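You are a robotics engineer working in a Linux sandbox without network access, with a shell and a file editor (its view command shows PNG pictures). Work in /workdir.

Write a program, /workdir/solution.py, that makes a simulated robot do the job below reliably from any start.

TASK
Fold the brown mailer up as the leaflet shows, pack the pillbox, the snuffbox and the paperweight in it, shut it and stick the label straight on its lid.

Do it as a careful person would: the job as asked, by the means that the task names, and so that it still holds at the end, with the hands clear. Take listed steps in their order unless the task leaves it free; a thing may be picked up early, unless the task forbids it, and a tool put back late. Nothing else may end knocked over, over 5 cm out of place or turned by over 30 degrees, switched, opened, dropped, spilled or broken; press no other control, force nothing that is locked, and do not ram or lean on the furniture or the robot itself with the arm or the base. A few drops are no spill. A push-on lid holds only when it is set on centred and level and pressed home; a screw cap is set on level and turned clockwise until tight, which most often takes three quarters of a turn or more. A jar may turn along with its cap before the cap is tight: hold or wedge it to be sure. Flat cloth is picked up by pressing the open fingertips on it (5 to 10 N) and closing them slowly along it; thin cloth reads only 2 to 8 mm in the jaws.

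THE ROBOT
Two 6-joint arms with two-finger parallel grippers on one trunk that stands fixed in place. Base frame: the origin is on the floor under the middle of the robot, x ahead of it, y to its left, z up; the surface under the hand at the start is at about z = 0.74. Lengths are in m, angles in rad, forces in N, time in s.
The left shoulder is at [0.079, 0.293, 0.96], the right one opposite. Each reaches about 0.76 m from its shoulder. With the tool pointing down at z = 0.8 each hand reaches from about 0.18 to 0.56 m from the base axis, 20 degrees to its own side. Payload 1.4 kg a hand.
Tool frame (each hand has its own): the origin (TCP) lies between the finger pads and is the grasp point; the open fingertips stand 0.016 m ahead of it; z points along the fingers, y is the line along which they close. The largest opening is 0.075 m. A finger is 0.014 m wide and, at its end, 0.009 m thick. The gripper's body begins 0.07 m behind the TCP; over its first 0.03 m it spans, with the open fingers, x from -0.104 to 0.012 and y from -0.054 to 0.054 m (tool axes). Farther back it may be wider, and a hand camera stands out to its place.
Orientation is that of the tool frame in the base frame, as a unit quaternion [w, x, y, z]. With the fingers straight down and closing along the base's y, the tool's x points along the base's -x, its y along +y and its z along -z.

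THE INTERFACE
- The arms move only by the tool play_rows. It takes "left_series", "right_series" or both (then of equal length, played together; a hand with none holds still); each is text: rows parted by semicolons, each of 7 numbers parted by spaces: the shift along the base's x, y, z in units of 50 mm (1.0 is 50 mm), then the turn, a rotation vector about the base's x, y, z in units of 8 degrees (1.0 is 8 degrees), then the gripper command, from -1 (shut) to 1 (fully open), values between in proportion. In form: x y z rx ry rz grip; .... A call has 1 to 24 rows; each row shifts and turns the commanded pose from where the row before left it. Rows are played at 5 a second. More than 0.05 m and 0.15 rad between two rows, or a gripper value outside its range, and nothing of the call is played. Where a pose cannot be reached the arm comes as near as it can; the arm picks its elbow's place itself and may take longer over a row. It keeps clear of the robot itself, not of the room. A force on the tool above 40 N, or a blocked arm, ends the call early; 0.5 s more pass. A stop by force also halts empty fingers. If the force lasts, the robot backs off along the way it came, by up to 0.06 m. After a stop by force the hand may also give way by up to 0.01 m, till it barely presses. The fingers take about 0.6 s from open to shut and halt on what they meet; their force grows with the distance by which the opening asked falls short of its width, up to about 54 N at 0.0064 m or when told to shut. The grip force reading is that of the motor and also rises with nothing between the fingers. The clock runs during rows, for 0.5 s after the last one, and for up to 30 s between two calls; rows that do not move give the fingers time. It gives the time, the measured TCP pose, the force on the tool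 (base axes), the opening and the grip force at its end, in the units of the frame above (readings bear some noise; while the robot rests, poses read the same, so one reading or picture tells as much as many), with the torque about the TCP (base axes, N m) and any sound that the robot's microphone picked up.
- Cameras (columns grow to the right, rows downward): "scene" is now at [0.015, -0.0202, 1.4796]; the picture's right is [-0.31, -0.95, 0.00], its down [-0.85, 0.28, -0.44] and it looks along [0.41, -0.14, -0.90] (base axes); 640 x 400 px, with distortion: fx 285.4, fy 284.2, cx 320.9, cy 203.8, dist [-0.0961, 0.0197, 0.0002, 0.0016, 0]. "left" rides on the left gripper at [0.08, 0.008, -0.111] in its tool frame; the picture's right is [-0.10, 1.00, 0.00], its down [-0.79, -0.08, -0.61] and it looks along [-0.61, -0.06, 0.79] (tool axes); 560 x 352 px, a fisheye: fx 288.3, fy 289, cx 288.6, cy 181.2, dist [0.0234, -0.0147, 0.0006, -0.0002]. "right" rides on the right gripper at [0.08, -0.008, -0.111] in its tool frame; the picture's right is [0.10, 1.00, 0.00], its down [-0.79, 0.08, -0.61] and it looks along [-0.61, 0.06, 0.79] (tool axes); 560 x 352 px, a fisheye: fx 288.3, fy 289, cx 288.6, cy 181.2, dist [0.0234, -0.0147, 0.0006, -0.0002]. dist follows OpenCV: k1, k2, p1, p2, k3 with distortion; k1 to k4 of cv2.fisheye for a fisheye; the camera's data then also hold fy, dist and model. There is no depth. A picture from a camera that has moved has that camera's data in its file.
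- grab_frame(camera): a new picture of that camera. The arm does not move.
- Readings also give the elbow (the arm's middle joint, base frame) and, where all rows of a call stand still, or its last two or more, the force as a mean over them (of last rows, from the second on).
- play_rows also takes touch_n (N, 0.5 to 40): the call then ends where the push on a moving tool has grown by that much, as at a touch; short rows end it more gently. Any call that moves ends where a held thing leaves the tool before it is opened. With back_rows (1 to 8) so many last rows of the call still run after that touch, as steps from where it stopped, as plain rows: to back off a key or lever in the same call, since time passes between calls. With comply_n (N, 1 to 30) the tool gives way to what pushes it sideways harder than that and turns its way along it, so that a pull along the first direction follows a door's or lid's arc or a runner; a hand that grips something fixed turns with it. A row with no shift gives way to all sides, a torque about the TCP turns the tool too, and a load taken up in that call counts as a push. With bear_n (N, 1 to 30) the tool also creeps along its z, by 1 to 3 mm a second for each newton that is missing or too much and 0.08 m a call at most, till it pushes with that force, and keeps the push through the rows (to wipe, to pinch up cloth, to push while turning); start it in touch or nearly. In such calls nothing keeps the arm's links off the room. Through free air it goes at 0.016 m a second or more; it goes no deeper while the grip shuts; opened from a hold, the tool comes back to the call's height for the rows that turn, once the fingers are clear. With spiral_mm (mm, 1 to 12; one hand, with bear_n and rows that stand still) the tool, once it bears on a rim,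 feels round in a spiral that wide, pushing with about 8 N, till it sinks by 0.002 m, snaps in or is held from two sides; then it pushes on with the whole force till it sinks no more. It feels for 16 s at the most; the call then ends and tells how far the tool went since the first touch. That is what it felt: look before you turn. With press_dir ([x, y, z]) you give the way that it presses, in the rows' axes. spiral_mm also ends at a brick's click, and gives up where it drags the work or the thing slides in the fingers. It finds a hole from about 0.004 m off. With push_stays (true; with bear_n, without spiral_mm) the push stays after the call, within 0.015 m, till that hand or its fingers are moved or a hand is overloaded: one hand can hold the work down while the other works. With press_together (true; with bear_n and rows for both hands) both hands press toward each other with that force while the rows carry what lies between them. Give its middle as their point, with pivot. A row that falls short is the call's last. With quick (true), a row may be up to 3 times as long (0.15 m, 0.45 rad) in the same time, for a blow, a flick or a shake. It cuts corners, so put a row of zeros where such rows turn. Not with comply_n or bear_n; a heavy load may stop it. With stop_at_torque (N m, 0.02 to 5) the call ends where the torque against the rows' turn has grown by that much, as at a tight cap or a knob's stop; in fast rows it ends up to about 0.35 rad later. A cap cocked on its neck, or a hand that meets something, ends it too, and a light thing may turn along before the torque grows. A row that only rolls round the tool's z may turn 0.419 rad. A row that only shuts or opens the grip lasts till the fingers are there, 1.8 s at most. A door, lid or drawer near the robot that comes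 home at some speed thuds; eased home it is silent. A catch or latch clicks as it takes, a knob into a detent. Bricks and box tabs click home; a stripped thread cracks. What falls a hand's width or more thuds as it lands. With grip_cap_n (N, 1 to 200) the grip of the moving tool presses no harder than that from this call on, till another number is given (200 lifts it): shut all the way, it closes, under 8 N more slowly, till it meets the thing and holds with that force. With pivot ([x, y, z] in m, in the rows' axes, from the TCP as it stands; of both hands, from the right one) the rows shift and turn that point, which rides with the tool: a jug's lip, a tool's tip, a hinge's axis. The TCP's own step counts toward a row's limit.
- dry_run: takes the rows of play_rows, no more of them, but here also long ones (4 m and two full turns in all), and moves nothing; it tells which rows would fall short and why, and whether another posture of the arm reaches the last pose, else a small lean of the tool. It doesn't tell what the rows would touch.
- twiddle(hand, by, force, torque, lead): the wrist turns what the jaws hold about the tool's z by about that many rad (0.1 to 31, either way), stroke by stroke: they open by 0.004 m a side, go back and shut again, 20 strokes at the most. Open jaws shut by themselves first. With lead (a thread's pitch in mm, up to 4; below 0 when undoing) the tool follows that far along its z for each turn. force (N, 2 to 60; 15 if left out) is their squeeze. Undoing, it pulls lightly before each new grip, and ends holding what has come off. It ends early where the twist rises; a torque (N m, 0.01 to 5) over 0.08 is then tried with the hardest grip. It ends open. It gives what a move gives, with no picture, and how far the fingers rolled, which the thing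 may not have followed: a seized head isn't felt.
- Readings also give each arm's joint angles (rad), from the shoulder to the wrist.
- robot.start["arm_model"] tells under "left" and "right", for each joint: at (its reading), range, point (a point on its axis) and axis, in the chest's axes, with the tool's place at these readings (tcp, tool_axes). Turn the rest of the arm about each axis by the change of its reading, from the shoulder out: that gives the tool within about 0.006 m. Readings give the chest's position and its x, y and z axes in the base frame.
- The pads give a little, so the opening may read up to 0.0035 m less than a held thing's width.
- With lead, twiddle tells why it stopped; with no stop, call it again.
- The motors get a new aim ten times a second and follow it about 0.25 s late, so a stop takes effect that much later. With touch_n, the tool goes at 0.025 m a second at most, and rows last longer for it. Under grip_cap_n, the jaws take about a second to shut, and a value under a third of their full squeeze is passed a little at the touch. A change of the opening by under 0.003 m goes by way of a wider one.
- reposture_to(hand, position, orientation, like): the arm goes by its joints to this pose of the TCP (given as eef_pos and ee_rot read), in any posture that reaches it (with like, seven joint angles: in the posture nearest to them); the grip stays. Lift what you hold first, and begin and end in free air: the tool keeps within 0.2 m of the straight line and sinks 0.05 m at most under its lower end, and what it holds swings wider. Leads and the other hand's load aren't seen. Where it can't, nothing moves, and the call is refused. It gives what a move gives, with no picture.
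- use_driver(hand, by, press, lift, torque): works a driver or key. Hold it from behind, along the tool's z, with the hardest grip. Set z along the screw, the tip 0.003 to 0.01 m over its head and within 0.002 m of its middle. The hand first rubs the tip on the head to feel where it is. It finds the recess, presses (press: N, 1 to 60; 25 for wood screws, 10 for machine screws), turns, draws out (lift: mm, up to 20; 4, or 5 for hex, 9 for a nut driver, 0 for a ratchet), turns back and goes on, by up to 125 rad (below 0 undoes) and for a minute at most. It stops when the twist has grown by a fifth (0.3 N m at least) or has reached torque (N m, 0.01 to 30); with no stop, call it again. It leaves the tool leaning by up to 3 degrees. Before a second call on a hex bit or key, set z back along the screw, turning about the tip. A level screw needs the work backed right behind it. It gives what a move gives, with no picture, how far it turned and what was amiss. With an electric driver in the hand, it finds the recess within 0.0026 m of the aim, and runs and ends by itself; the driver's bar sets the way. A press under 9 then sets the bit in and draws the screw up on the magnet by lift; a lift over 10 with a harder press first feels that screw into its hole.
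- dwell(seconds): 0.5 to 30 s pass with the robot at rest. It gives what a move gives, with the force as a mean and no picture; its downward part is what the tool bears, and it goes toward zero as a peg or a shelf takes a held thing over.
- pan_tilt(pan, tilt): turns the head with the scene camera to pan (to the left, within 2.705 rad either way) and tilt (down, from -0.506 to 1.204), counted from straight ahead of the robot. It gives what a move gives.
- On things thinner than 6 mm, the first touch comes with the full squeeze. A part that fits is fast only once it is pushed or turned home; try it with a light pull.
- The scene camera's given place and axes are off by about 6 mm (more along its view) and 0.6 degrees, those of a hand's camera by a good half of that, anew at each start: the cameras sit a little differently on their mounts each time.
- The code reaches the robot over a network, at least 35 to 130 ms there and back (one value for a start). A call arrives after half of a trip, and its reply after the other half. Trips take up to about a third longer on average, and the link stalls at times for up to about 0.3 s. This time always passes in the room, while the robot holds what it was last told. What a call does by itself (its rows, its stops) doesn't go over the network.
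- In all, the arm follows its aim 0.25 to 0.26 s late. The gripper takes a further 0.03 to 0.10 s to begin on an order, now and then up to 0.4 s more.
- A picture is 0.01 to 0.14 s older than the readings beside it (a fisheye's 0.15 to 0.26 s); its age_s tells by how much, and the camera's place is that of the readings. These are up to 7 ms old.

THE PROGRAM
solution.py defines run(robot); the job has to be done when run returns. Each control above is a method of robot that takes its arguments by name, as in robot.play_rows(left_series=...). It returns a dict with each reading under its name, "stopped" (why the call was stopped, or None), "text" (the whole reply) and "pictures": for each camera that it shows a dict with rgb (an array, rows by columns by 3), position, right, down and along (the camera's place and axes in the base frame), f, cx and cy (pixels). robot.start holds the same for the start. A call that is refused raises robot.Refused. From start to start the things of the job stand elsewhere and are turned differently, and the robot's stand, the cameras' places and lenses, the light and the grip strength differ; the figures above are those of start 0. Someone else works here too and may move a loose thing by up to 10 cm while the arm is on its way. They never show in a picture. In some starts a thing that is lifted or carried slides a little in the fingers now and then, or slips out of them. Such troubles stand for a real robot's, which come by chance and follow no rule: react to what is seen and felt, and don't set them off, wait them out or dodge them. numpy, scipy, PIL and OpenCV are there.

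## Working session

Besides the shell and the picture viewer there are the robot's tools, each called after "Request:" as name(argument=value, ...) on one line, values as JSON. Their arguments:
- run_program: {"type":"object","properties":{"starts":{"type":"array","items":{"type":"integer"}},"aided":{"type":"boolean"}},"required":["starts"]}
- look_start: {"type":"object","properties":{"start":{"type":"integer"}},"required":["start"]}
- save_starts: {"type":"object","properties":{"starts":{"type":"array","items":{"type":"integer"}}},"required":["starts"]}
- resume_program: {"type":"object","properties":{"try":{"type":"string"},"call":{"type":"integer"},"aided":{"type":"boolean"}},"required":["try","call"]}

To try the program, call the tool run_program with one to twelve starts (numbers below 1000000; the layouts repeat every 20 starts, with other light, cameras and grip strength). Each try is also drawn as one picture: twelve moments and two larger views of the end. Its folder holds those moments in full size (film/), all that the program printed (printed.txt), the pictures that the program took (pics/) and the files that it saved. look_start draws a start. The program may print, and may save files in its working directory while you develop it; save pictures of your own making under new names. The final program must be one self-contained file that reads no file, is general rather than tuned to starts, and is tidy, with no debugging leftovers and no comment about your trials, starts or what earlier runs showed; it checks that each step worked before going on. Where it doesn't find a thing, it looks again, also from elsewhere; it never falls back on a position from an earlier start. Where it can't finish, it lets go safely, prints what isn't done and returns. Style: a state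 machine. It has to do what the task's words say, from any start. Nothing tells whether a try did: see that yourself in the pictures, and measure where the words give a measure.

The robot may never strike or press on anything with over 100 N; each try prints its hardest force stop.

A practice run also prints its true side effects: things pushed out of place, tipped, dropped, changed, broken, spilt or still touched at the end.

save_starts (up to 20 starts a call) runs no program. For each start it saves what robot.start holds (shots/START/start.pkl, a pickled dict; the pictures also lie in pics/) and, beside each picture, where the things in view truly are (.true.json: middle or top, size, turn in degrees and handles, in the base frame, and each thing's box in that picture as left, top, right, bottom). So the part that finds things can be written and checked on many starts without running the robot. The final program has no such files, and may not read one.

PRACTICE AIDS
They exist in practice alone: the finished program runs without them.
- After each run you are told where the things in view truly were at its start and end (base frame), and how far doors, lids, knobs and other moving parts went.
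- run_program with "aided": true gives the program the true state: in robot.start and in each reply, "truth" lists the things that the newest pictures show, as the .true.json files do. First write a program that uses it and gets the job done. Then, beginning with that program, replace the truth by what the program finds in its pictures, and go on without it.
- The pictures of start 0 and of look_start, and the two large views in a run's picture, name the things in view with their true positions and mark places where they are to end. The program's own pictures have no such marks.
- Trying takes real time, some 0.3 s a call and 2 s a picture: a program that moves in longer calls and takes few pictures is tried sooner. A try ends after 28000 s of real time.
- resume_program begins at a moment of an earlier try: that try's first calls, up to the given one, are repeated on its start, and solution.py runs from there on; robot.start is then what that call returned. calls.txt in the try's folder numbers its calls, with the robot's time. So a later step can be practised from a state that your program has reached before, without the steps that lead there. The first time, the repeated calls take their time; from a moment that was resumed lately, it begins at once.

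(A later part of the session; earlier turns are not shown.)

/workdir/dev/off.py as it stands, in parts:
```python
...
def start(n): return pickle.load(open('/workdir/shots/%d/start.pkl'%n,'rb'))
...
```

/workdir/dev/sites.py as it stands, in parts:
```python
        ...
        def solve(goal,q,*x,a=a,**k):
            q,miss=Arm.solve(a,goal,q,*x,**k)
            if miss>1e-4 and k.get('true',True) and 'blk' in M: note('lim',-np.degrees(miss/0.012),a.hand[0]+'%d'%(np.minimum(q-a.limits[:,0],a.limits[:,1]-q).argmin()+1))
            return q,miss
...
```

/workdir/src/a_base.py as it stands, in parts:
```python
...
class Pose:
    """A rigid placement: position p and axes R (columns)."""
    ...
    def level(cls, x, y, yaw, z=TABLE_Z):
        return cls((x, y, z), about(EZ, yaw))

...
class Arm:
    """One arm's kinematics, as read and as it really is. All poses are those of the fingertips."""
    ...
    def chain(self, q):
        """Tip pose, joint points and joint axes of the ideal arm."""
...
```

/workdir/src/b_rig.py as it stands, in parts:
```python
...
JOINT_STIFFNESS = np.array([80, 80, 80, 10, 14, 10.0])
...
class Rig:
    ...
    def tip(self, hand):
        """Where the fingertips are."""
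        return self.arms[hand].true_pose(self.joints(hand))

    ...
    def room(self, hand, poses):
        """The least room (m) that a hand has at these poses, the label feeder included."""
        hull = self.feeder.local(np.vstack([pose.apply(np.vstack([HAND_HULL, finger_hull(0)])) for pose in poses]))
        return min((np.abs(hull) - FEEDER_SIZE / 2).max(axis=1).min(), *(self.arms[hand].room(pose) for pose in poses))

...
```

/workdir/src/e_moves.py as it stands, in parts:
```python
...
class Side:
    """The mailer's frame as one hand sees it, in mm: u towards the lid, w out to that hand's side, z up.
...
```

```bash
cd /workdir; cat src/f_walls.py src/g_sides.py src/h_lid.py
```

```text
# ------------------------------------------------- front and back walls

class Flap:
    """A flap in a Side's terms. Unfolded, it runs from the point `hinge` in the direction `out`; it folds towards `up`."""

    def __init__(self, hinge, out, radius, up=EZ, along=EY):
        self.hinge, self.out, self.radius = np.array(hinge, float), np.array(out, float), radius
        self.up, self.along = up, along

    def radial(self, angle):
        return self.out * cosd(angle) + self.up * sind(angle)

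    def point(self, angle, radius=None, behind=0.0):
        """A point on the flap, by default on its edge, or a little behind its outer face."""
        return self.hinge + (radius or self.radius) * self.radial(angle) - behind * self.radial(angle + 90)

    def push(self, angle, bend, bite=0.0):
        """A force from its parts round the hinge and towards it."""
        return bend * self.radial(angle + 90) - bite * self.radial(angle)


def ear_flap(wall, angle):
    """The ear of the front or back wall, with that wall at this angle."""
    way = 1 if wall == 'back' else -1
    wall = Flap((way * WALL_U, EAR_V, CARD / 2), way * EX, 55)
    return Flap(wall.hinge, EY, 48, wall.radial(angle + 90), wall.radial(angle))


def lift_edge(rig, side, flap, att, bite, bend, top, rest=0.0, roll=15, slant=0.0):
    """Push on a flap's cut edge with the side of a fingertip, carry the edge up by friction, and let it back."""
    att = np.array(att, float)
    foot = flap.point(rest) * (1, 1, 0) + side.reach(att, -flap.out) * flap.out + (side.reach(att, -EZ) - 1) * EZ
    stroke(rig, side.hand, [side.leg(foot + 8 * flap.out + 10 * EZ, att), side.leg(foot + 5 * flap.out, att, -1.5 * EZ),
                            side.leg(foot - 2 * flap.out, att, -3 * flap.out - 1.5 * EZ),
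                            side.leg(foot, att, slant * EY - 0.85 * bite * flap.out - 1.5 * EZ)], 0.04)
    offset = side.local(rig.tip(side.hand).p) - flap.point(rest)
    angles = np.r_[rest + np.array([0, 4, 8, 13]), np.linspace(rest + 20, top, int((top - rest) / 10))]
    legs = []
    for angle in angles:
        share = min((angle - rest) / 16, 1)
        push = flap.push(angle, bend * share, bite) + slant * cosd(angle) * EY
        legs.append(side.leg(flap.point(angle) + offset, att + np.r_[0, flap.out[:2]] * roll * share, push))
    stroke(rig, side.hand, legs)
    back = np.linspace(top, 0.45 * top, 4)
    legs = [side.leg(flap.point(angle) + offset + k * 4 * flap.out, att) for k, angle in enumerate(back)]
    stroke(rig, side.hand, legs + [side.leg(flap.point(back[-1]) + offset + 28 * flap.out, att)], 0.1)


def lift_back(rig, mailer):
    """Hold the floor down and lift lid and back wall by the edge of a wing, till the wall keeps a bend."""
    left, right = mailer.side('left'), mailer.side('right')
    att, wing, rest = (-45, -12, 15), Flap((WALL_U, 104, CARD / 2), EX, 143), mailer['back']
    rows = rig.swing('right', right.pose((150, 200, 120), att), 0)
    rig.play({'right': rows + rig.swing('right', right.pose((212, 104, 60), att), after=rows[-1])})
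    hold_down(rig, left, (8, 0, 3), (90, -8, 35), 22)
    if rest < 5:
        lift_edge(rig, right, wing, att, 6, 2.5, 36, slant=-1.5)
    lift_edge(rig, right, wing, att, 4, 2.5, 74, max(rest, 8), slant=-1.2)
    rig.move('right', [right.pose((190, 170, 130), att)], 0.12)
    rig.play({'left': let_up(rig, 'left', (0, 0.03, 0.06))})


def press_over(rig, side, flap, way, rest, top, hold):
    """Hook a fingertip behind a raised flap, press the flap over to `top`, hold it there and let it back.

    The way gives, at some angles of the flap, the tip's (radius, distance behind the flap) and the hand's attitude.
    """
    def leg(angle, push=True, clear=0.0, wide=0.0):
        radius, behind, w, moment, bite, *att = (np.interp(angle, list(way), part) for part in zip(*way.values()))
        force = moment / (radius * MM) * np.clip((angle - rest) / 35, 0, 1)
        return side.leg(flap.point(angle, radius + wide, behind) + w * flap.along - clear * unit(flap.radial(angle + 90) * (1, 1, 0)), att, flap.push(angle, force, bite * force + 0.7) * push)

    def drawn(pose):
        return pose * Pose((0, 0, -0.06))

    first = leg(rest, False, 14, 6).pose
    rows = rig.swing(side.hand, drawn(first), 0)
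    rig.play({side.hand: rows + rig.line(side.hand, [first], after=rows[-1])})
    stroke(rig, side.hand, [leg(angle) for angle in np.linspace(rest, top, 2 + int((top - rest) / 10))])
    rig.robot.dwell(seconds=hold)
    legs = [leg(angle, False) for angle in np.linspace(top - 10, 100, 4)] + [leg(88, False, 3), leg(78, False, 8)]
    stroke(rig, side.hand, legs + [drawn(legs[-1].pose)], 0.1)


BACK_WAY = {10: (150, 17, 86, 0.33, 0.3, -70, 0, 30, 0),
            36: (137, 37, 84, 0.33, 0.3, -70, 0, 30, 0),
            60: (122, 30, 82, 0.33, 0.3, -70, 0, 30, 0),
            90: (105, 15, 76, 0.33, 0.6, -70, 6, 30, 0),
            108: (78, 9, 70, 0.33, 0.9, -70, 16, 32, 0),
            122: (56, 7, 66, 0.34, 0.9, -70, 16, 28, 0),
            135: (54, 6, 66, 0.38, 0.5, -70, 10, 20, 0),
            155: (54, 5, 66, 0.62, 0.3, -70, 0, 12, 0)}
FRONT_WAY = {44: (47, 15, -78, 0.33, 0.1, 70, 0, 41, -9),
             70: (43, 10, -78, 0.33, 0.1, 70, 0, 41, -12),
             90: (42, 7, -78, 0.33, 0.15, 70, 0, 41, -15),
             132: (44, 6, -78, 0.38, 0.2, 70, 0, 41, -9),
             155: (45, 5, -78, 0.6, 0.2, 70, 0, 41, -6)}


def press_back(rig, mailer):
    """Fold the back wall far over the floor, so that it springs back to upright."""
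    hold_down(rig, mailer.side('left'), (-10, 172, 3), tilted(92, 42), 22, 60)
    press_over(rig, mailer.side('right'), Flap((WALL_U, 0, CARD / 2), EX, 143), BACK_WAY, mailer['back'], 160, 8)
    rig.play({'left': let_up(rig, 'left', (0, 0.03, 0.08))})


def press_front(rig, mailer):
    """Fold the front wall far over the floor, so that it springs back to upright."""
    right, att = mailer.side('right'), (70, 0, 41)
    hold_down(rig, mailer.side('left'), (-8, 182, 3), tilted(92, 32), 22, 60)
    rig.play({'right': rig.swing('right', right.pose((-110, 40, 130), att), 0)})
    press_over(rig, right, Flap((-WALL_U, 0, CARD / 2), -EX, 55.2), FRONT_WAY, mailer['front'] - 3, 160, 10)
    rig.play({'left': let_up(rig, 'left', (0, 0.03, 0.08))})
    rig.move('right', [right.pose((-110, 60, 140), att)], 0.12)


def lift_front(rig, mailer):
    """Tip the blank back by its lid, pinch the raised front wall and bend it up against the table."""
    tipper, pincher, back = mailer.side('left'), mailer.side('right'), min(mailer['back'], 82)
    lid, att = Flap((WALL_U, 35, 1.4), EX, 118), (80, -38, 20)
    tips = [tipper.leg(lid.point(back - a, behind=-1.4 - tipper.reach(att, EX)), att) for a in (-10, 0, 8, 16, 23.5)]
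    lean, gap, wall = 42, 50, Flap((-WALL_U, 65, 1.4), -EX, 16)
    jaws, across = (90, 0, 15, -lean), np.array([cosd(lean), 0, sind(lean)]) * gap / 2
    under = wall.point(90 - lean)
    before = under + (-52, 0, 8)
    rows = rig.swing('right', pincher.pose(before + across + (10, 20, 70), jaws), gap * MM)
    rig.play({'right': rows + rig.line('right', [pincher.leg(before + across, jaws)], after=rows[-1])})
    aside = tips[0].pose.shifted(tipper.vector((-15, 130, 20)) * MM)
    rows = rig.swing('left', aside, 0)
    rig.play({'left': rows + rig.line('left', tips[:1], 0.12, after=rows[-1])})
    rig.move('left', tips[1:], 0.04)
    rig.move('right', [pincher.leg(under + across, jaws)], 0.04)

    def leg(angle, bend=1.0):
        return Leg(pincher.pose(wall.point(angle), jaws[:3] + (angle - 90,)), None,
                   pincher.wrench(-3.5 * bend * EZ, wall.hinge + 103 * EX - wall.point(angle)))

    rig.move('left', tips[-2:-1], 0.04)
    rig.move('right', [pincher.leg(under + across / 2, jaws, gap=gap / 2), leg(90 - lean)._replace(gap=0)], 0.02)
    rig.move('left', tips[-3::-1] + [aside], 0.12)
    rig.play({'left': rig.swing('left', PARK['left'])})
    rig.move('right', [leg(a) for a in (52, 60, 70, 80, 92)], 0.04, 25)
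    rig.robot.dwell(seconds=3)
    rig.move('right', [leg(80, 0.5), leg(65, 0), leg(55, 0)], 0.04, 25)
    rig.grip('right', 0.02)
    rig.move('right', [pincher.pose(wall.point(55, 75) + 10 * EZ, jaws[:3] + (-35,))], 0.08)


# ------------------------------------------------------ ears and side walls

EAR_WAY = {'front': {-20: (42, 9, 8, 0.07, 0.5, -75, -20, 15, 0),
                     20: (41, 9, 9, 0.07, 0.7, -75, -20, 17, 0),
                     45: (39, 9, 10, 0.07, 0.6, -75, -18, 20, 0),
                     90: (37, 6, 12, 0.08, 0.3, -75, -5, 22, 0),
                     125: (35, 8, 14, 0.08, 0.2, -80, 4, 26, 0),
                     160: (35, 9, 14, 0.09, 0.2, -80, 6, 27, 0)},
           'back': {-20: (42, 22, 13, 0.06, 0.5, -40, -28, 37, 0),
                    0: (40, 18, 13, 0.06, 0.5, -40, -28, 35, 0),
                    45: (37, 8, 13, 0.06, 0.4, -42, -35, 34, 0),
                    90: (35, 7, 14, 0.07, 0.2, -55, -38, 25, 0),
                    125: (35, 8, 15, 0.08, 0.2, -68, -36, 10, 0),
                    150: (35, 8, 15, 0.08, 0.2, -70, -36, 5, 0)}}
EAR_TOP, EAR_WALL = {'front': 132, 'back': 142}, {'front': 90, 'back': 80}


def fold_ears(rig, mailer, hand, walls):
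    """Sweep one side's ears of these walls far into the box, so that they spring back to square."""
    side = mailer.side(hand)
    hold_down(rig, mailer.side(OTHER[hand]), (-3, 180, 3), tilted(108, 16), 18, 50)
    for wall in walls:
        press_over(rig, side, ear_flap(wall, min(mailer[wall], EAR_WALL[wall])), EAR_WAY[wall], mailer[f'{hand} {wall} ear'], EAR_TOP[wall], 5)
        rig.move(hand, [side.pose((-40, 190, 130), (-30, -10, 25))], 0.15)
    rig.play({OTHER[hand]: let_up(rig, OTHER[hand], 0.09 * EZ)})


SIDE_U, ROLL_REACH = 3, 28
SIDE_FLAP = Flap((SIDE_U, OUTER_V, CARD / 2), EY, TIP_V + 2 - OUTER_V)
CREASE = [(3, 0, 5.3, -3), (8, 0.3, 5.3, -8), (14, 1, 5.3, -14), (21, 2.5, 5.3, -20), (29, 3.3, 5.3, -22), (34, 3.5, 5.3, -20)]
RAISE = [(7, 0.5, 3.5, 8), (12, 1, 4, 9), (18, 2, 4, 11), (25, 3, 3.5, 13), (33, 4, 2.8, 16), (42, 5, 2, 19), (52, 6, 1.2, 22),
         (64, 7, 0.6, 24), (76, 8, 0.4, 26), (88, 9, 0.4, 26), (100, 10, 0.4, 26)]
ROLL = [(22, 32, 29, 30, None, 0, 0), (45, 34, 31, 32, None, 0.5, 0), (65, 38, 33, 34, None, 1.5, 0), (82, 42, 34, 36, 12, 1.8, 0.6),
        (92, 52, 35, 36, 24, 2.5, 2), (92, 76, 35, 30, 8, 2.5, 5), (92, 95, 36, 22, 0, 2.5, 6), (92, 120, 37, 12, -1, 2.5, 5.5),
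        (92, 145, 37, 4, -1, 2, 3), (92, 160, 37, 1, -1, 2, 2)]


def hold_floor(rig, side):
    hold_down(rig, side, (-1, 39, 3), (96, -15, 29), 16, 0, 90)


def leave_floor(rig, side):
    legs = [Leg(None, push=NO_PUSH), side.pose((-1, 55, 35), (96, -15, 32)), side.pose((-10, 95, 100), (96, -15, 36)), side.pose((-20, 190, 150), (70, -10, 25))]
    rig.move(side.hand, legs, 0.15)


def crease_side(rig, side):
    """Lift a flat side strip by its cut edge, so that it keeps a kink and its edge stays off the table."""
    att, down = (0, -23, 0), -1.2 * EZ
    foot = SIDE_FLAP.point(0) * (1, 1, 0) + side.reach(att, -EY) * EY + (side.reach(att, -EZ) - 0.3) * EZ
    rig.play({side.hand: rig.swing(side.hand, side.pose(foot + (0, 15, 60), att), 0)})
    legs = [side.leg(foot + (0, 7, 10), att), side.leg(foot + 3 * EY, att, down), side.leg(foot - 2 * EY, att, down - 3 * EY)]
    stroke(rig, side.hand, legs + [side.leg(foot - EY, att, down + (rub, -4.5, 0)) for rub in (3, -3, 0)], 0.04)
    offset = side.local(rig.tip(side.hand).p) - SIDE_FLAP.point(0)
    legs = [side.leg(SIDE_FLAP.point(angle, SIDE_FLAP.radius - short) + offset, (0, -23, lean),
                     SIDE_FLAP.push(angle, 1.6 * min(1, angle / 20), bite)) for angle, short, bite, lean in CREASE]
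    stroke(rig, side.hand, legs)
    rig.robot.dwell(seconds=1.5)
    stroke(rig, side.hand, [legs[3]._replace(push=NO_PUSH), side.pose(SIDE_FLAP.point(12) + 16 * EY, att)], 0.08)


def raise_side(rig, side):
    """Carry a side strip's kinked edge up on a fingertip till the wall nearly stands, and let it spring back."""
    att = (0, -20, 8)
    foot = SIDE_FLAP.point(0) + (side.reach(att, -EY) - 3) * EY + 5 * EZ
    rig.play({side.hand: rig.swing(side.hand, side.pose(foot + (0, 22, 35), att), 0)})
    stroke(rig, side.hand, [side.leg(foot + (0, 12, 3), att), side.leg(foot, att, -3.5 * EY)], 0.06)
    offset = side.local(rig.tip(side.hand).p) - SIDE_FLAP.point(RAISE[0][0])
    legs = [side.leg(SIDE_FLAP.point(angle, SIDE_FLAP.radius - short) + offset * (1, 1, 1 - angle / 130), (0, -20 - max(0, angle - 46) / 5, lean),
                     SIDE_FLAP.push(angle, 1.6 * min(1, (angle - 5) / 14), bite)) for angle, short, bite, lean in RAISE]
    stroke(rig, side.hand, legs)
    rig.robot.dwell(seconds=2)
    stroke(rig, side.hand, [leg._replace(push=NO_PUSH) for leg in legs[-2:-7:-1]] + [legs[-6].pose.shifted(side.vector((0, 8, -5)) * MM)], 0.1)


def strip_point(outer, bend, reach, behind=0.0):
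    """A point by a side wall's inner panel, `reach` from its hinge, with the wall folded by these angles."""
    strip = Flap((SIDE_U, OUTER_V, CARD / 2), EY, TOP_V - OUTER_V)
    hinge = strip.point(outer) + (INNER_V - TOP_V) * strip.radial(outer + min(0.8 * bend, 92))
    return hinge + reach * strip.radial(outer + bend) - behind * strip.radial(outer + bend + 90)


def roll_leg(side, outer, bend, back, lean, clear, inward, down):
    """The inner fingertip on the inner panel's back, the other one `clear` of the upright wall, or shut."""
    axes = side.box.R @ about(EX, -side.sign * lean) @ attitude(0, back, 180)
    point = strip_point(outer, bend, ROLL_REACH, 4.8)
    gap = 0 if clear is None else max(0, (OUTER_V + CARD / 2 + clear - point[1]) / cosd(lean) - 3.3)
    shift = axes[:, 1] * side.sign * (gap / 2 + 3.3) + 3 * axes[:, 2]
    return Leg(Pose(side.pose(point, (0, 0, 0)).p + shift * MM, axes), gap * MM, side.wrench((0.4 * down, -inward, -down)))


def roll_side(rig, side, again):
    """Roll a raised side strip over the ears and squeeze its tab along the floor into the slot."""
    legs = [roll_leg(side, *key) for key in ROLL[4 * again:]]
    first = legs[0].pose.shifted(side.vector((0, 25, -6) if again else (0, 12, 0)) * MM)
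    rows = rig.swing(side.hand, first * Pose((0, 0, -0.07)), 0.07 * again)
    rig.play({side.hand: rows + rig.line(side.hand, [first], after=rows[-1])})
    stroke(rig, side.hand, legs[:-2])
    rig.robot.dwell(seconds=4)
    stroke(rig, side.hand, legs[-2:])


def lock_side(rig, side):
    """Squeeze a rolled wall, and rock the hand so that the inner finger drives the tab down. Tells whether it clicked."""
    def leg(lean, down=0.0, twist=0.0, gap=0, z=26):
        leg = side.leg((SIDE_U, EAR_V + 0.5, z), (0, -35, lean), (0.2 * down, 0, -down), gap)
        return leg._replace(push=leg.push + np.r_[0, 0, 0, side.box.R @ EX * side.sign * twist])

    clicks, other = rig.clicks, Side(side.box, OTHER[side.hand])
    rig.move(side.hand, [leg(0)])
    rig.grip(side.hand, 0)
    leave_floor(rig, other)
    for lean, twist in ((-3, 1.0), (-7, 1.6), (-12, 1.6), (-17, 1.6)):
        if rig.clicks == clicks:
            rig.move(side.hand, [leg(lean, 10, twist)])
    locked = rig.clicks > clicks
    gap = 22 if locked else 70
    rig.grip(side.hand, 0, grip_cap_n=22)
    rig.move(side.hand, [leg(-3, 4)])
    rig.grip(side.hand, 0.016)
    rig.move(side.hand, [leg(0, gap=gap, z=30)], grip_cap_n=200)
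    rig.move(side.hand, [side.leg((SIDE_U - 25, EAR_V, 100), (0, -33, 0))], 0.1)
    return locked


def nudge_walls(rig, side, back):
    """Push the front wall and pull the back wall upright, where the friction in their creases keeps them."""
    att = (0, -20, 15)
    front = np.array([-WALL_U - CARD / 2 - side.reach(att, EX), 60, 46])
    rows = rig.swing(side.hand, side.pose(front + (-25, 10, 45), att), 0)
    rows += rig.line(side.hand, [side.leg(front - 20 * EX, att)], after=rows[-1])
    rig.play({side.hand: rows})
    stroke(rig, side.hand, [side.leg(front + 2 * EX, att, 3 * EX)], 0.03)
    stroke(rig, side.hand, [side.leg(front - 12 * EX, att)], 0.02)
    hook, wing = (-10, -15, 42), Flap((WALL_U, 116, CARD / 2), EX, 108)
    behind, out = wing.point(back, behind=22), 42 * EY
    legs = [side.pose(front + (-25, 30, 45), att), side.pose((0, 165, 125), hook), side.pose(behind + out, hook), side.pose(behind, hook)]
    rig.move(side.hand, legs, 0.15)
    stroke(rig, side.hand, [side.leg(wing.point(98, behind=7), hook, -0.7 * EX)], 0.05)
    stroke(rig, side.hand, [side.leg(wing.point(84, behind=12), hook)], 0.025)
    rig.move(side.hand, [side.pose(wing.point(84, behind=12) + out, hook), side.pose((3, 220, 90), (0, -20, 20))], 0.15)


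# ------------------------------------------------------------------ the lid

LID_HEIGHT, LID_LENGTH = LID_U - WALL_U + CARD / 2, TUCK_U - LID_U
WING_TOP = 151
SHUT = [(0, 34, -20, 35, 38, 0, 0), (2, 55, -9, 35, 30, 0, 2), (6, 75, 4, 35, 20, 0, 5), (12, 95, 18, 35, 7, 0, 7), (20, 108, 25, 33, 0, 0, 8),
        (35, 114, 26, 31, 0, 0.5, 7), (50, 117, 26, 29, 0, 1, 6), (62, 117, 26, 27, 0, 1.5, 6), (70, 115, 26, 26, 0, 1.5, 6),
        (75, 58, 26, 24, 0, -1, 5), (83, 18, 25, 22, 0, -1, 6), (90, -10, 24, 20, 0, 0, 10)]


def drag_box(rig, box, goal):
    """Pinch the folded box by its front wall and slide it to the goal."""
    point, att, step = np.array([-WALL_U - 2, 10, 30]), (90, 0, 30), box.step_to(goal)
    first, last, above = Side(box, 'right'), Side(goal, 'right'), np.array([0, 28, 50])
    rows = rig.swing('right', first.pose(point + 2 * above, att), 0.04)
    rig.play({'right': rows + rig.line('right', [first.pose(point, att)], after=rows[-1])})
    rig.grip('right', 0)
    way = [Side(box.nudged(step * share), 'right').pose(point, att) for share in np.linspace(0, 1, 5)[1:]]
    rig.move('right', way, 0.06, 20)
    rig.move('right', [last.leg(point, att, gap=20), last.leg(point + 1.5 * above, att)])


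def block_box(rig, side):
    """Stand a fingertip against the front end of a side wall, so that the box cannot turn that way."""
    att = (0, -20, 35)
    point = np.array([-36, OUTER_V + CARD / 2 + side.reach(att, -EY) - 1, 28])
    rows = rig.swing(side.hand, side.pose(point + (0, 50, 60), att), 0)
    rig.play({side.hand: rows + rig.line(side.hand, [side.pose(point + 12 * EY, att), side.pose(point, att)], after=rows[-1])})


def unblock_box(rig, side):
    rig.play({side.hand: let_up(rig, side.hand, side.vector((0, 60, 50)) * MM)})


def fold_wing(rig, side, back):
    """Pinch a wing of the upright lid and turn it far in, so that it springs back to square."""
    wall = Flap((WALL_U, WING_V, CARD / 2), EX, 108)
    wing, lean = Flap(wall.point(back), EY, 27, -EX), 48

    def leg(angle, gap=0, drawn=0):
        pose = side.pose(wing.point(angle), tilted(90 - angle, lean)) * Pose((0, 0, -drawn * MM))
        return Leg(pose, gap * MM, np.r_[0, 0, 0, 0.15 * side.sign * EZ * (angle > 100)])

    start = leg(0, 36, 50)
    rows = rig.swing(side.hand, leg(0, 36, 90).pose, start.gap)
    rig.play({side.hand: rows + rig.line(side.hand, [start, leg(0, 36)], after=rows[-1])})
    rig.move(side.hand, [leg(0)])
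    rig.grip(side.hand, 0)
    rig.move(side.hand, [leg(angle) for angle in np.linspace(0, WING_TOP, 12)[1:]], spin=40)
    rig.robot.dwell(seconds=5)
    rig.move(side.hand, [leg(angle) for angle in np.linspace(WING_TOP, 92, 5)[1:]], spin=40)
    rig.move(side.hand, [leg(89, 24), leg(89, 24, 50)])


def fold_tuck(rig, side, back):
    """Pinch the tuck down to its hinge and bend it forwards."""
    hinge = Flap((WALL_U, 35, CARD / 2), EX, TUCK_U - WALL_U).point(back)
    tuck, first = Flap(hinge, EZ, 8, -EX), back - 90

    def leg(angle, gap, radius=8, give=0.0):
        push = np.array([2.5, 0, -6]) * (gap == 0) * np.clip(angle / 15, 0, 1) * give
        return side.leg(tuck.point(angle, radius), (90, 0, 22, -angle), push, gap)

    start = leg(first + 8, 44, 66)
    rows = rig.swing(side.hand, start.pose.shifted(side.vector((-20, 40, 10)) * MM), start.gap)
    rig.play({side.hand: rows + rig.line(side.hand, [start, leg(first + 8, 44)], after=rows[-1])})
    rig.move(side.hand, [leg(first + 4, 0)], 0.02)
    rig.grip(side.hand, 0)
    rig.move(side.hand, [leg(angle, 0, give=1) for angle in (20, 40, 60, 80)], spin=30)
    rig.robot.dwell(seconds=4)
    rig.move(side.hand, [leg(60, 0, give=0.4), leg(45, 0)], spin=30)
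    rig.grip(side.hand, 0.03)
    rig.move(side.hand, [leg(45, 30, 70)])


def tuck_flap(lid, w):
    """The tuck, with the lid at this angle from the upright."""
    flap = Flap((WALL_U + 1, w, LID_HEIGHT), EZ, LID_LENGTH, -EX)
    return Flap(flap.point(lid), flap.radial(lid), 50, flap.radial(lid + 90))


def straddle(side, lid, tuck, back, ahead, clear, ahead_push, down):
    """One fingertip on the lid, `back` from its front edge and `clear` of it, and the other on the tuck, `ahead` of that edge."""
    flap = tuck_flap(lid, 5)
    rear, front = flap.point(0, -back, CARD / 2 + clear), flap.point(tuck, ahead, CARD / 2)
    u, _, z = rear - front
    return side.leg((rear + front) / 2, (90, 0, 42, np.degrees(np.arctan2(-z, u))), (ahead_push, 0, -down), np.hypot(u, z))


def shut_lid(rig, side):
    """Straddle the lid's front edge with the jaws, steer the tuck in behind the front wall and press the lid home."""
    first = straddle(side, *SHUT[0])
    rows = rig.swing(side.hand, first.pose.shifted(side.vector((0, 25, 25)) * MM), first.gap)
    rig.play({side.hand: rows + rig.line(side.hand, [first], after=rows[-1])})
    rig.move(side.hand, [straddle(side, *key) for key in SHUT[1:]], 0.05)
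    rig.robot.dwell(seconds=5)
    rig.play({side.hand: let_up(rig, side.hand, 0.06 * EZ)})
```

```bash
cd /workdir; grep -n "slide\|shove" runs/084_start0/log.txt runs/084_start3/log.txt | cut -c1-210
```

```text
runs/084_start0/log.txt:98:  121 slide:15  l[ 73 157  71] d[-1  1 -1] g0 r[ 71 159  71] d[ 1 -1 -1] g0 |  | (330.0 -73.0 6.5)
runs/084_start0/log.txt:100:  123 slide:16  l[ 69 229  60] d[0 0 0] g0 r[31 93 60] d[1 1 0] g0 |  | (311.4 -35.2 3.0)
runs/084_start0/log.txt:104:  129 slide:15  l[ 73 158  70] d[-1  0  0] g0 r[ 73 158  72] d[-1  0 -2] g0 |  | (311.4 -35.2 3.0)
runs/084_start0/log.txt:106:  131 slide:16  l[ 70 194  60] d[1 1 0] g0 r[ 53 132  60] d[ 1 -1  0] g0 |  | (304.0 -3.2 2.8)
runs/084_start0/log.txt:131:  164 shove:8  l[-52 406 232] d[ 0 -2 -2] g75 | B=89 lid=2 LBe=-23 RBe=-23 Rw=1 | (301.2 -3.1 1.4)
runs/084_start0/log.txt:134:  166 shove:9  r[114  22  82] d[0 1 2] g0 | B=78 LBe=-23 RBe=-23 Rw=1 | (411.9 -2.7 4.4)
runs/084_start0/log.txt:398:  490 slide:15  l[  0 116  99] d[ 0 -1  4] g0 r[  0 118 102] d[ 0 -3  1] g0 | F=82 B=91 lid=91 tuck=88 Lw=89 Rw=89 | (379.4 -2.2 -2.7)
runs/084_start0/log.txt:399:  492 slide:16  l[-31 107  91] d[ 2 -2  2] g0 r[101 100  90] d[ 0 -3  3] g0 | F=83 B=91 lid=91 tuck=88 Lw=89 Rw=89 | (416.6 -1.6 30.8)
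runs/084_start3/log.txt:98:  119 slide:15  l[ 72 158  68] d[0 0 2] g0 r[ 75 158  70] d[-3  0  0] g0 |  | (410.0 -106.1 24.6)
runs/084_start3/log.txt:101:  121 slide:16  l[ 76 262  58] d[ 1 -2  2] g0 r[-58  35  60] d[0 1 0] g0 |  | (330.2 -34.9 9.1)
runs/084_start3/log.txt:105:  127 slide:15  l[ 71 159  68] d[ 1 -1  2] g0 r[ 71 158  70] d[1 0 0] g0 |  | (330.2 -34.9 9.1)
runs/084_start3/log.txt:106:  129 slide:16  l[ 71 190  59] d[ 2 -1  1] g0 r[ 21 133  59] d[-1  0  1] g0 |  | (318.4 -26.9 5.3)
runs/084_start3/log.txt:110:  135 slide:15  l[ 72 159  69] d[ 0 -1  1] g0 r[ 71 159  70] d[ 1 -1  0] g0 |  | (318.5 -26.8 5.4)
runs/084_start3/log.txt:111:  137 slide:16  l[ 69 185  59] d[ 2 -1  1] g0 r[ 41 140  59] d[0 1 1] g0 |  | (310.0 -18.0 3.0)
runs/084_start3/log.txt:136:  170 shove:8  l[-53 424 228] d[ 2 -2  2] g74 | B=88 lid=1 LBe=-22 RBe=-22 Rw=1 | (309.0 -20.1 2.4)
runs/084_start3/log.txt:139:  172 shove:9  r[105  25  83] d[0 0 1] g0 | B=77 LBe=-22 RBe=-22 Rw=1 | (410.7 -20.8 6.0)
runs/084_start3/log.txt:143:  178 slide:15  l[-71 159  69] d[-1 -1  1] g0 r[-70 156  70] d[-2  2  0] g0 | B=77 LBe=-22 RBe=-22 Rw=1 | (410.6 -20.8 6.0)
runs/084_start3/log.txt:144:  180 slide:16  l[-54 191  58] d[ 4 -1  2] g0 r[-85 132  59] d[0 2 1] g0 | B=77 LBe=-22 RBe=-22 Rw=1 | (413.0 -1.7 1.8)
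```

View /workdir/runs/084_start12/film.png

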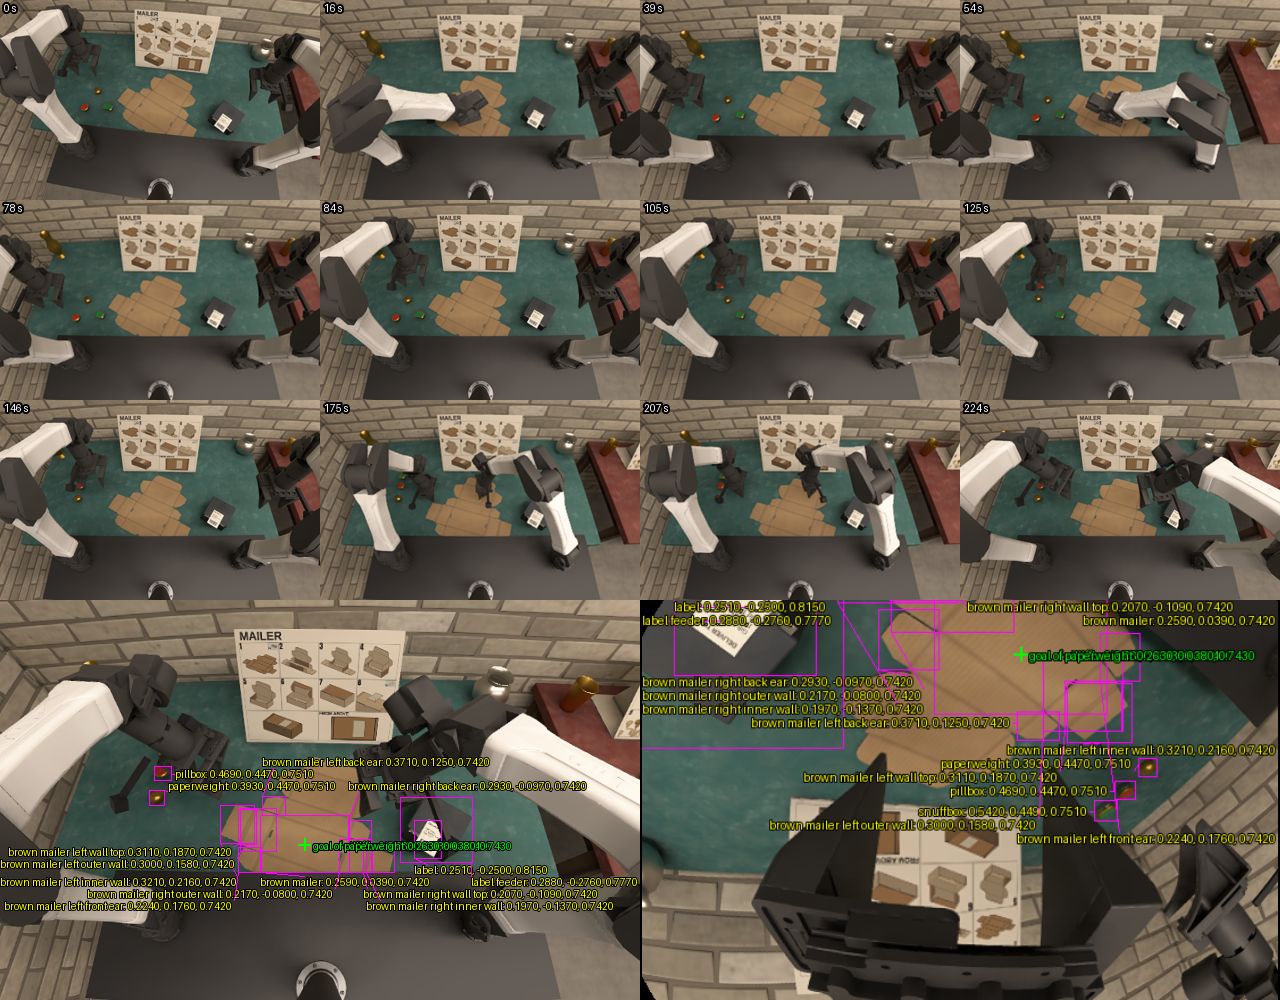

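```bash
cd /workdir; cat dev/off.py dev/sub.py; ls runs/084_start12/pics | head -20; ls runs/084_start12/pics | wc -l; cat > /tmp/c.py <<'E'
import sys; sys.path.insert(0,'dev')
from off import *
np.set_printoptions(linewidth=200,suppress=True,precision=2)
s=start(0); a=Arm('right',s)
for p in ((0.37,-0.14),(0.30,-0.14),(0.42,-0.05),(0.3,0.0),(0.25,-0.2),(0.45,-0.25)):
  for att in ((0,0,0),(0,20,0),(0,-20,0),(0,0,20),(0,0,-20),(90,0,0),(90,0,20),(45,0,0)):
    pose=Side(Pose.level(*p,0),'right').pose((0,0,3),att)
    q,m=a.solve(pose,a.home); tip,pts,ax=a.chain(q)
    J=np.cross(ax,tip.p-pts).T; C=J@np.diag(1/JOINT_STIFFNESS)@J.T*1000
    print(p,att,'diag',np.diag(C),'zx/zz %.2f zy/zz %.2f'%(C[2,0]/C[2,2],C[2,1]/C[2,2]),'room %.0f'%(a.room(pose)*1000))
E
python3 /tmp/c.py
```

```text
# offline: load src + harness, and a start
import glob,pickle,sys
exec(''.join(open(p).read() for p in sorted(glob.glob('/workdir/src/*.py'))+['/workdir/dev/harness.py']))
CFG['log']='/tmp/log.txt'
def panel_poses(box,a): return Mailer(box,a).panel_poses()
def start(n): return pickle.load(open('/workdir/shots/%d/start.pkl'%n,'rb'))
import json
def things(n):
    d=json.load(open('/workdir/shots/%d/pics/000_scene.true.json'%n))
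    if not isinstance(d,list): d=[v for v in d.values() if isinstance(v,list) and v and isinstance(v[0],dict)][0]
    return {t['name']:t for t in d}
def sub(path,*pairs):
    s=open('/workdir/'+path).read()
    for a,b in pairs:
        assert a in s,(path,a)
        s=s.replace(a,b)
    open('/workdir/'+path,'w').write(s)
000_left.json
000_left.png
000_right.json
000_right.png
000_scene.json
000_scene.png
003_scene.json
003_scene.png
004_scene.json
004_scene.png
007_left.json
007_left.png
011_left.json
011_left.png
014_left.json
014_left.png
018_left.json
018_left.png
022_left.json
022_left.png
112
(0.37, -0.14) (0, 0, 0) diag [8.47 4.95 1.84] zx/zz 0.31 zy/zz 0.28 room 85
(0.37, -0.14) (0, 20, 0) diag [6.81 4.43 3.  ] zx/zz -0.48 zy/zz -0.02 room 44
(0.37, -0.14) (0, -20, 0) diag [8.25 5.54 2.11] zx/zz 1.35 zy/zz 0.67 room 64
(0.37, -0.14) (0, 0, 20) diag [8.71 3.83 2.05] zx/zz 0.49 zy/zz 0.60 room 61
(0.37, -0.14) (0, 0, -20) diag [7.07 5.37 2.33] zx/zz -0.11 zy/zz -0.29 room 61
(0.37, -0.14) (90, 0, 0) diag [7.79 5.71 1.84] zx/zz 0.68 zy/zz 0.14 room 85
(0.37, -0.14) (90, 0, 20) diag [9.08 4.86 1.92] zx/zz 1.15 zy/zz 0.66 room 67
(0.37, -0.14) (45, 0, 0) diag [8.07 5.34 1.85] zx/zz 0.35 zy/zz 0.10 room 85
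(0.3, -0.14) (0, 0, 0) diag [8.2  5.03 1.3 ] zx/zz 0.25 zy/zz 0.39 room 37
(0.3, -0.14) (0, 20, 0) diag [6.89 4.26 2.44] zx/zz -0.67 zy/zz -0.07 room 44
(0.3, -0.14) (0, -20, 0) diag [7.57 5.97 1.51] zx/zz 1.58 zy/zz 1.02 room -6
(0.3, -0.14) (0, 0, 20) diag [8.74 3.58 1.5 ] zx/zz 0.54 zy/zz 0.84 room 38
(0.3, -0.14) (0, 0, -20) diag [6.67 5.61 1.86] zx/zz -0.30 zy/zz -0.46 room 37
(0.3, -0.14) (90, 0, 0) diag [7.12 6.15 1.29] zx/zz 0.70 zy/zz 0.15 room 82
(0.3, -0.14) (90, 0, 20) diag [8.64 5.02 1.38] zx/zz 1.42 zy/zz 1.02 room 67
(0.3, -0.14) (45, 0, 0) diag [7.62 5.59 1.3 ] zx/zz 0.28 zy/zz 0.11 room 51
(0.42, -0.05) (0, 0, 0) diag [7.77 5.96 2.85] zx/zz 0.27 zy/zz 0.29 room 74
(0.42, -0.05) (0, 20, 0) diag [6.52 5.25 3.56] zx/zz -0.22 zy/zz 0.07 room -46
(0.42, -0.05) (0, -20, 0) diag [7.59 6.7  3.12] zx/zz 0.91 zy/zz 0.61 room 67
(0.42, -0.05) (0, 0, 20) diag [8.15 4.82 3.12] zx/zz 0.48 zy/zz 0.56 room 61
(0.42, -0.05) (0, 0, -20) diag [6.42 6.03 3.35] zx/zz -0.06 zy/zz -0.17 room 14
(0.42, -0.05) (90, 0, 0) diag [7.22 6.59 2.85] zx/zz 0.48 zy/zz 0.19 room 79
(0.42, -0.05) (90, 0, 20) diag [8.35 6.01 3.  ] zx/zz 0.81 zy/zz 0.61 room 67
(0.42, -0.05) (45, 0, 0) diag [7.42 6.25 2.85] zx/zz 0.28 zy/zz 0.16 room 71
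(0.3, 0.0) (0, 0, 0) diag [6.73 6.87 2.21] zx/zz 0.22 zy/zz 0.51 room 37
(0.3, 0.0) (0, 20, 0) diag [5.93 5.45 3.07] zx/zz -0.33 zy/zz 0.07 room 44
(0.3, 0.0) (0, -20, 0) diag [6.01 8.06 2.36] zx/zz 0.81 zy/zz 0.94 room -6
(0.3, 0.0) (0, 0, 20) diag [7.34 5.48 2.59] zx/zz 0.53 zy/zz 0.92 room 38
(0.3, 0.0) (0, 0, -20) diag [5.69 6.74 2.83] zx/zz -0.15 zy/zz -0.25 room 37
(0.3, 0.0) (90, 0, 0) diag [5.92 7.65 2.21] zx/zz 0.38 zy/zz 0.28 room 82
(0.3, 0.0) (90, 0, 20) diag [6.84 7.19 2.43] zx/zz 0.79 zy/zz 1.03 room 67
(0.3, 0.0) (45, 0, 0) diag [6.3  7.21 2.21] zx/zz 0.19 zy/zz 0.28 room 51
(0.25, -0.2) (0, 0, 0) diag [8.83 4.17 0.79] zx/zz 0.04 zy/zz 0.33 room -4
(0.25, -0.2) (0, 20, 0) diag [7.42 3.62 2.04] zx/zz -1.02 zy/zz -0.13 room 30
(0.25, -0.2) (0, -20, 0) diag [8.15 5.06 1.  ] zx/zz 2.29 zy/zz 1.19 room -43
(0.25, -0.2) (0, 0, 20) diag [9.26 2.83 0.98] zx/zz 0.22 zy/zz 0.95 room -12
(0.25, -0.2) (0, 0, -20) diag [7.05 5.08 1.34] zx/zz -0.60 zy/zz -0.77 room -13
(0.25, -0.2) (90, 0, 0) diag [7.47 5.57 0.78] zx/zz 0.90 zy/zz -0.06 room 32
(0.25, -0.2) (90, 0, 20) diag [9.37 4.02 0.82] zx/zz 2.05 zy/zz 1.19 room 32
(0.25, -0.2) (45, 0, 0) diag [8.13 4.87 0.79] zx/zz 0.17 zy/zz -0.11 room 1
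(0.45, -0.25) (0, 0, 0) diag [8.98 4.57 2.32] zx/zz 0.33 zy/zz 0.07 room 85
(0.45, -0.25) (0, 20, 0) diag [6.65 4.52 3.56] zx/zz -0.42 zy/zz -0.01 room 9
(0.45, -0.25) (0, -20, 0) diag [9.35 4.63 2.66] zx/zz 1.30 zy/zz 0.16 room 67
(0.45, -0.25) (0, 0, 20) diag [8.46 4.2  2.56] zx/zz 0.28 zy/zz 0.31 room 61
(0.45, -0.25) (0, 0, -20) diag [7.96 4.65 2.63] zx/zz 0.13 zy/zz -0.24 room 61
(0.45, -0.25) (90, 0, 0) diag [9.08 4.67 2.34] zx/zz 0.79 zy/zz -0.06 room 85
(0.45, -0.25) (90, 0, 20) diag [9.71 4.44 2.31] zx/zz 0.95 zy/zz 0.19 room 67
(0.45, -0.25) (45, 0, 0) diag [8.97 4.63 2.31] zx/zz 0.45 zy/zz -0.06 room 85
```

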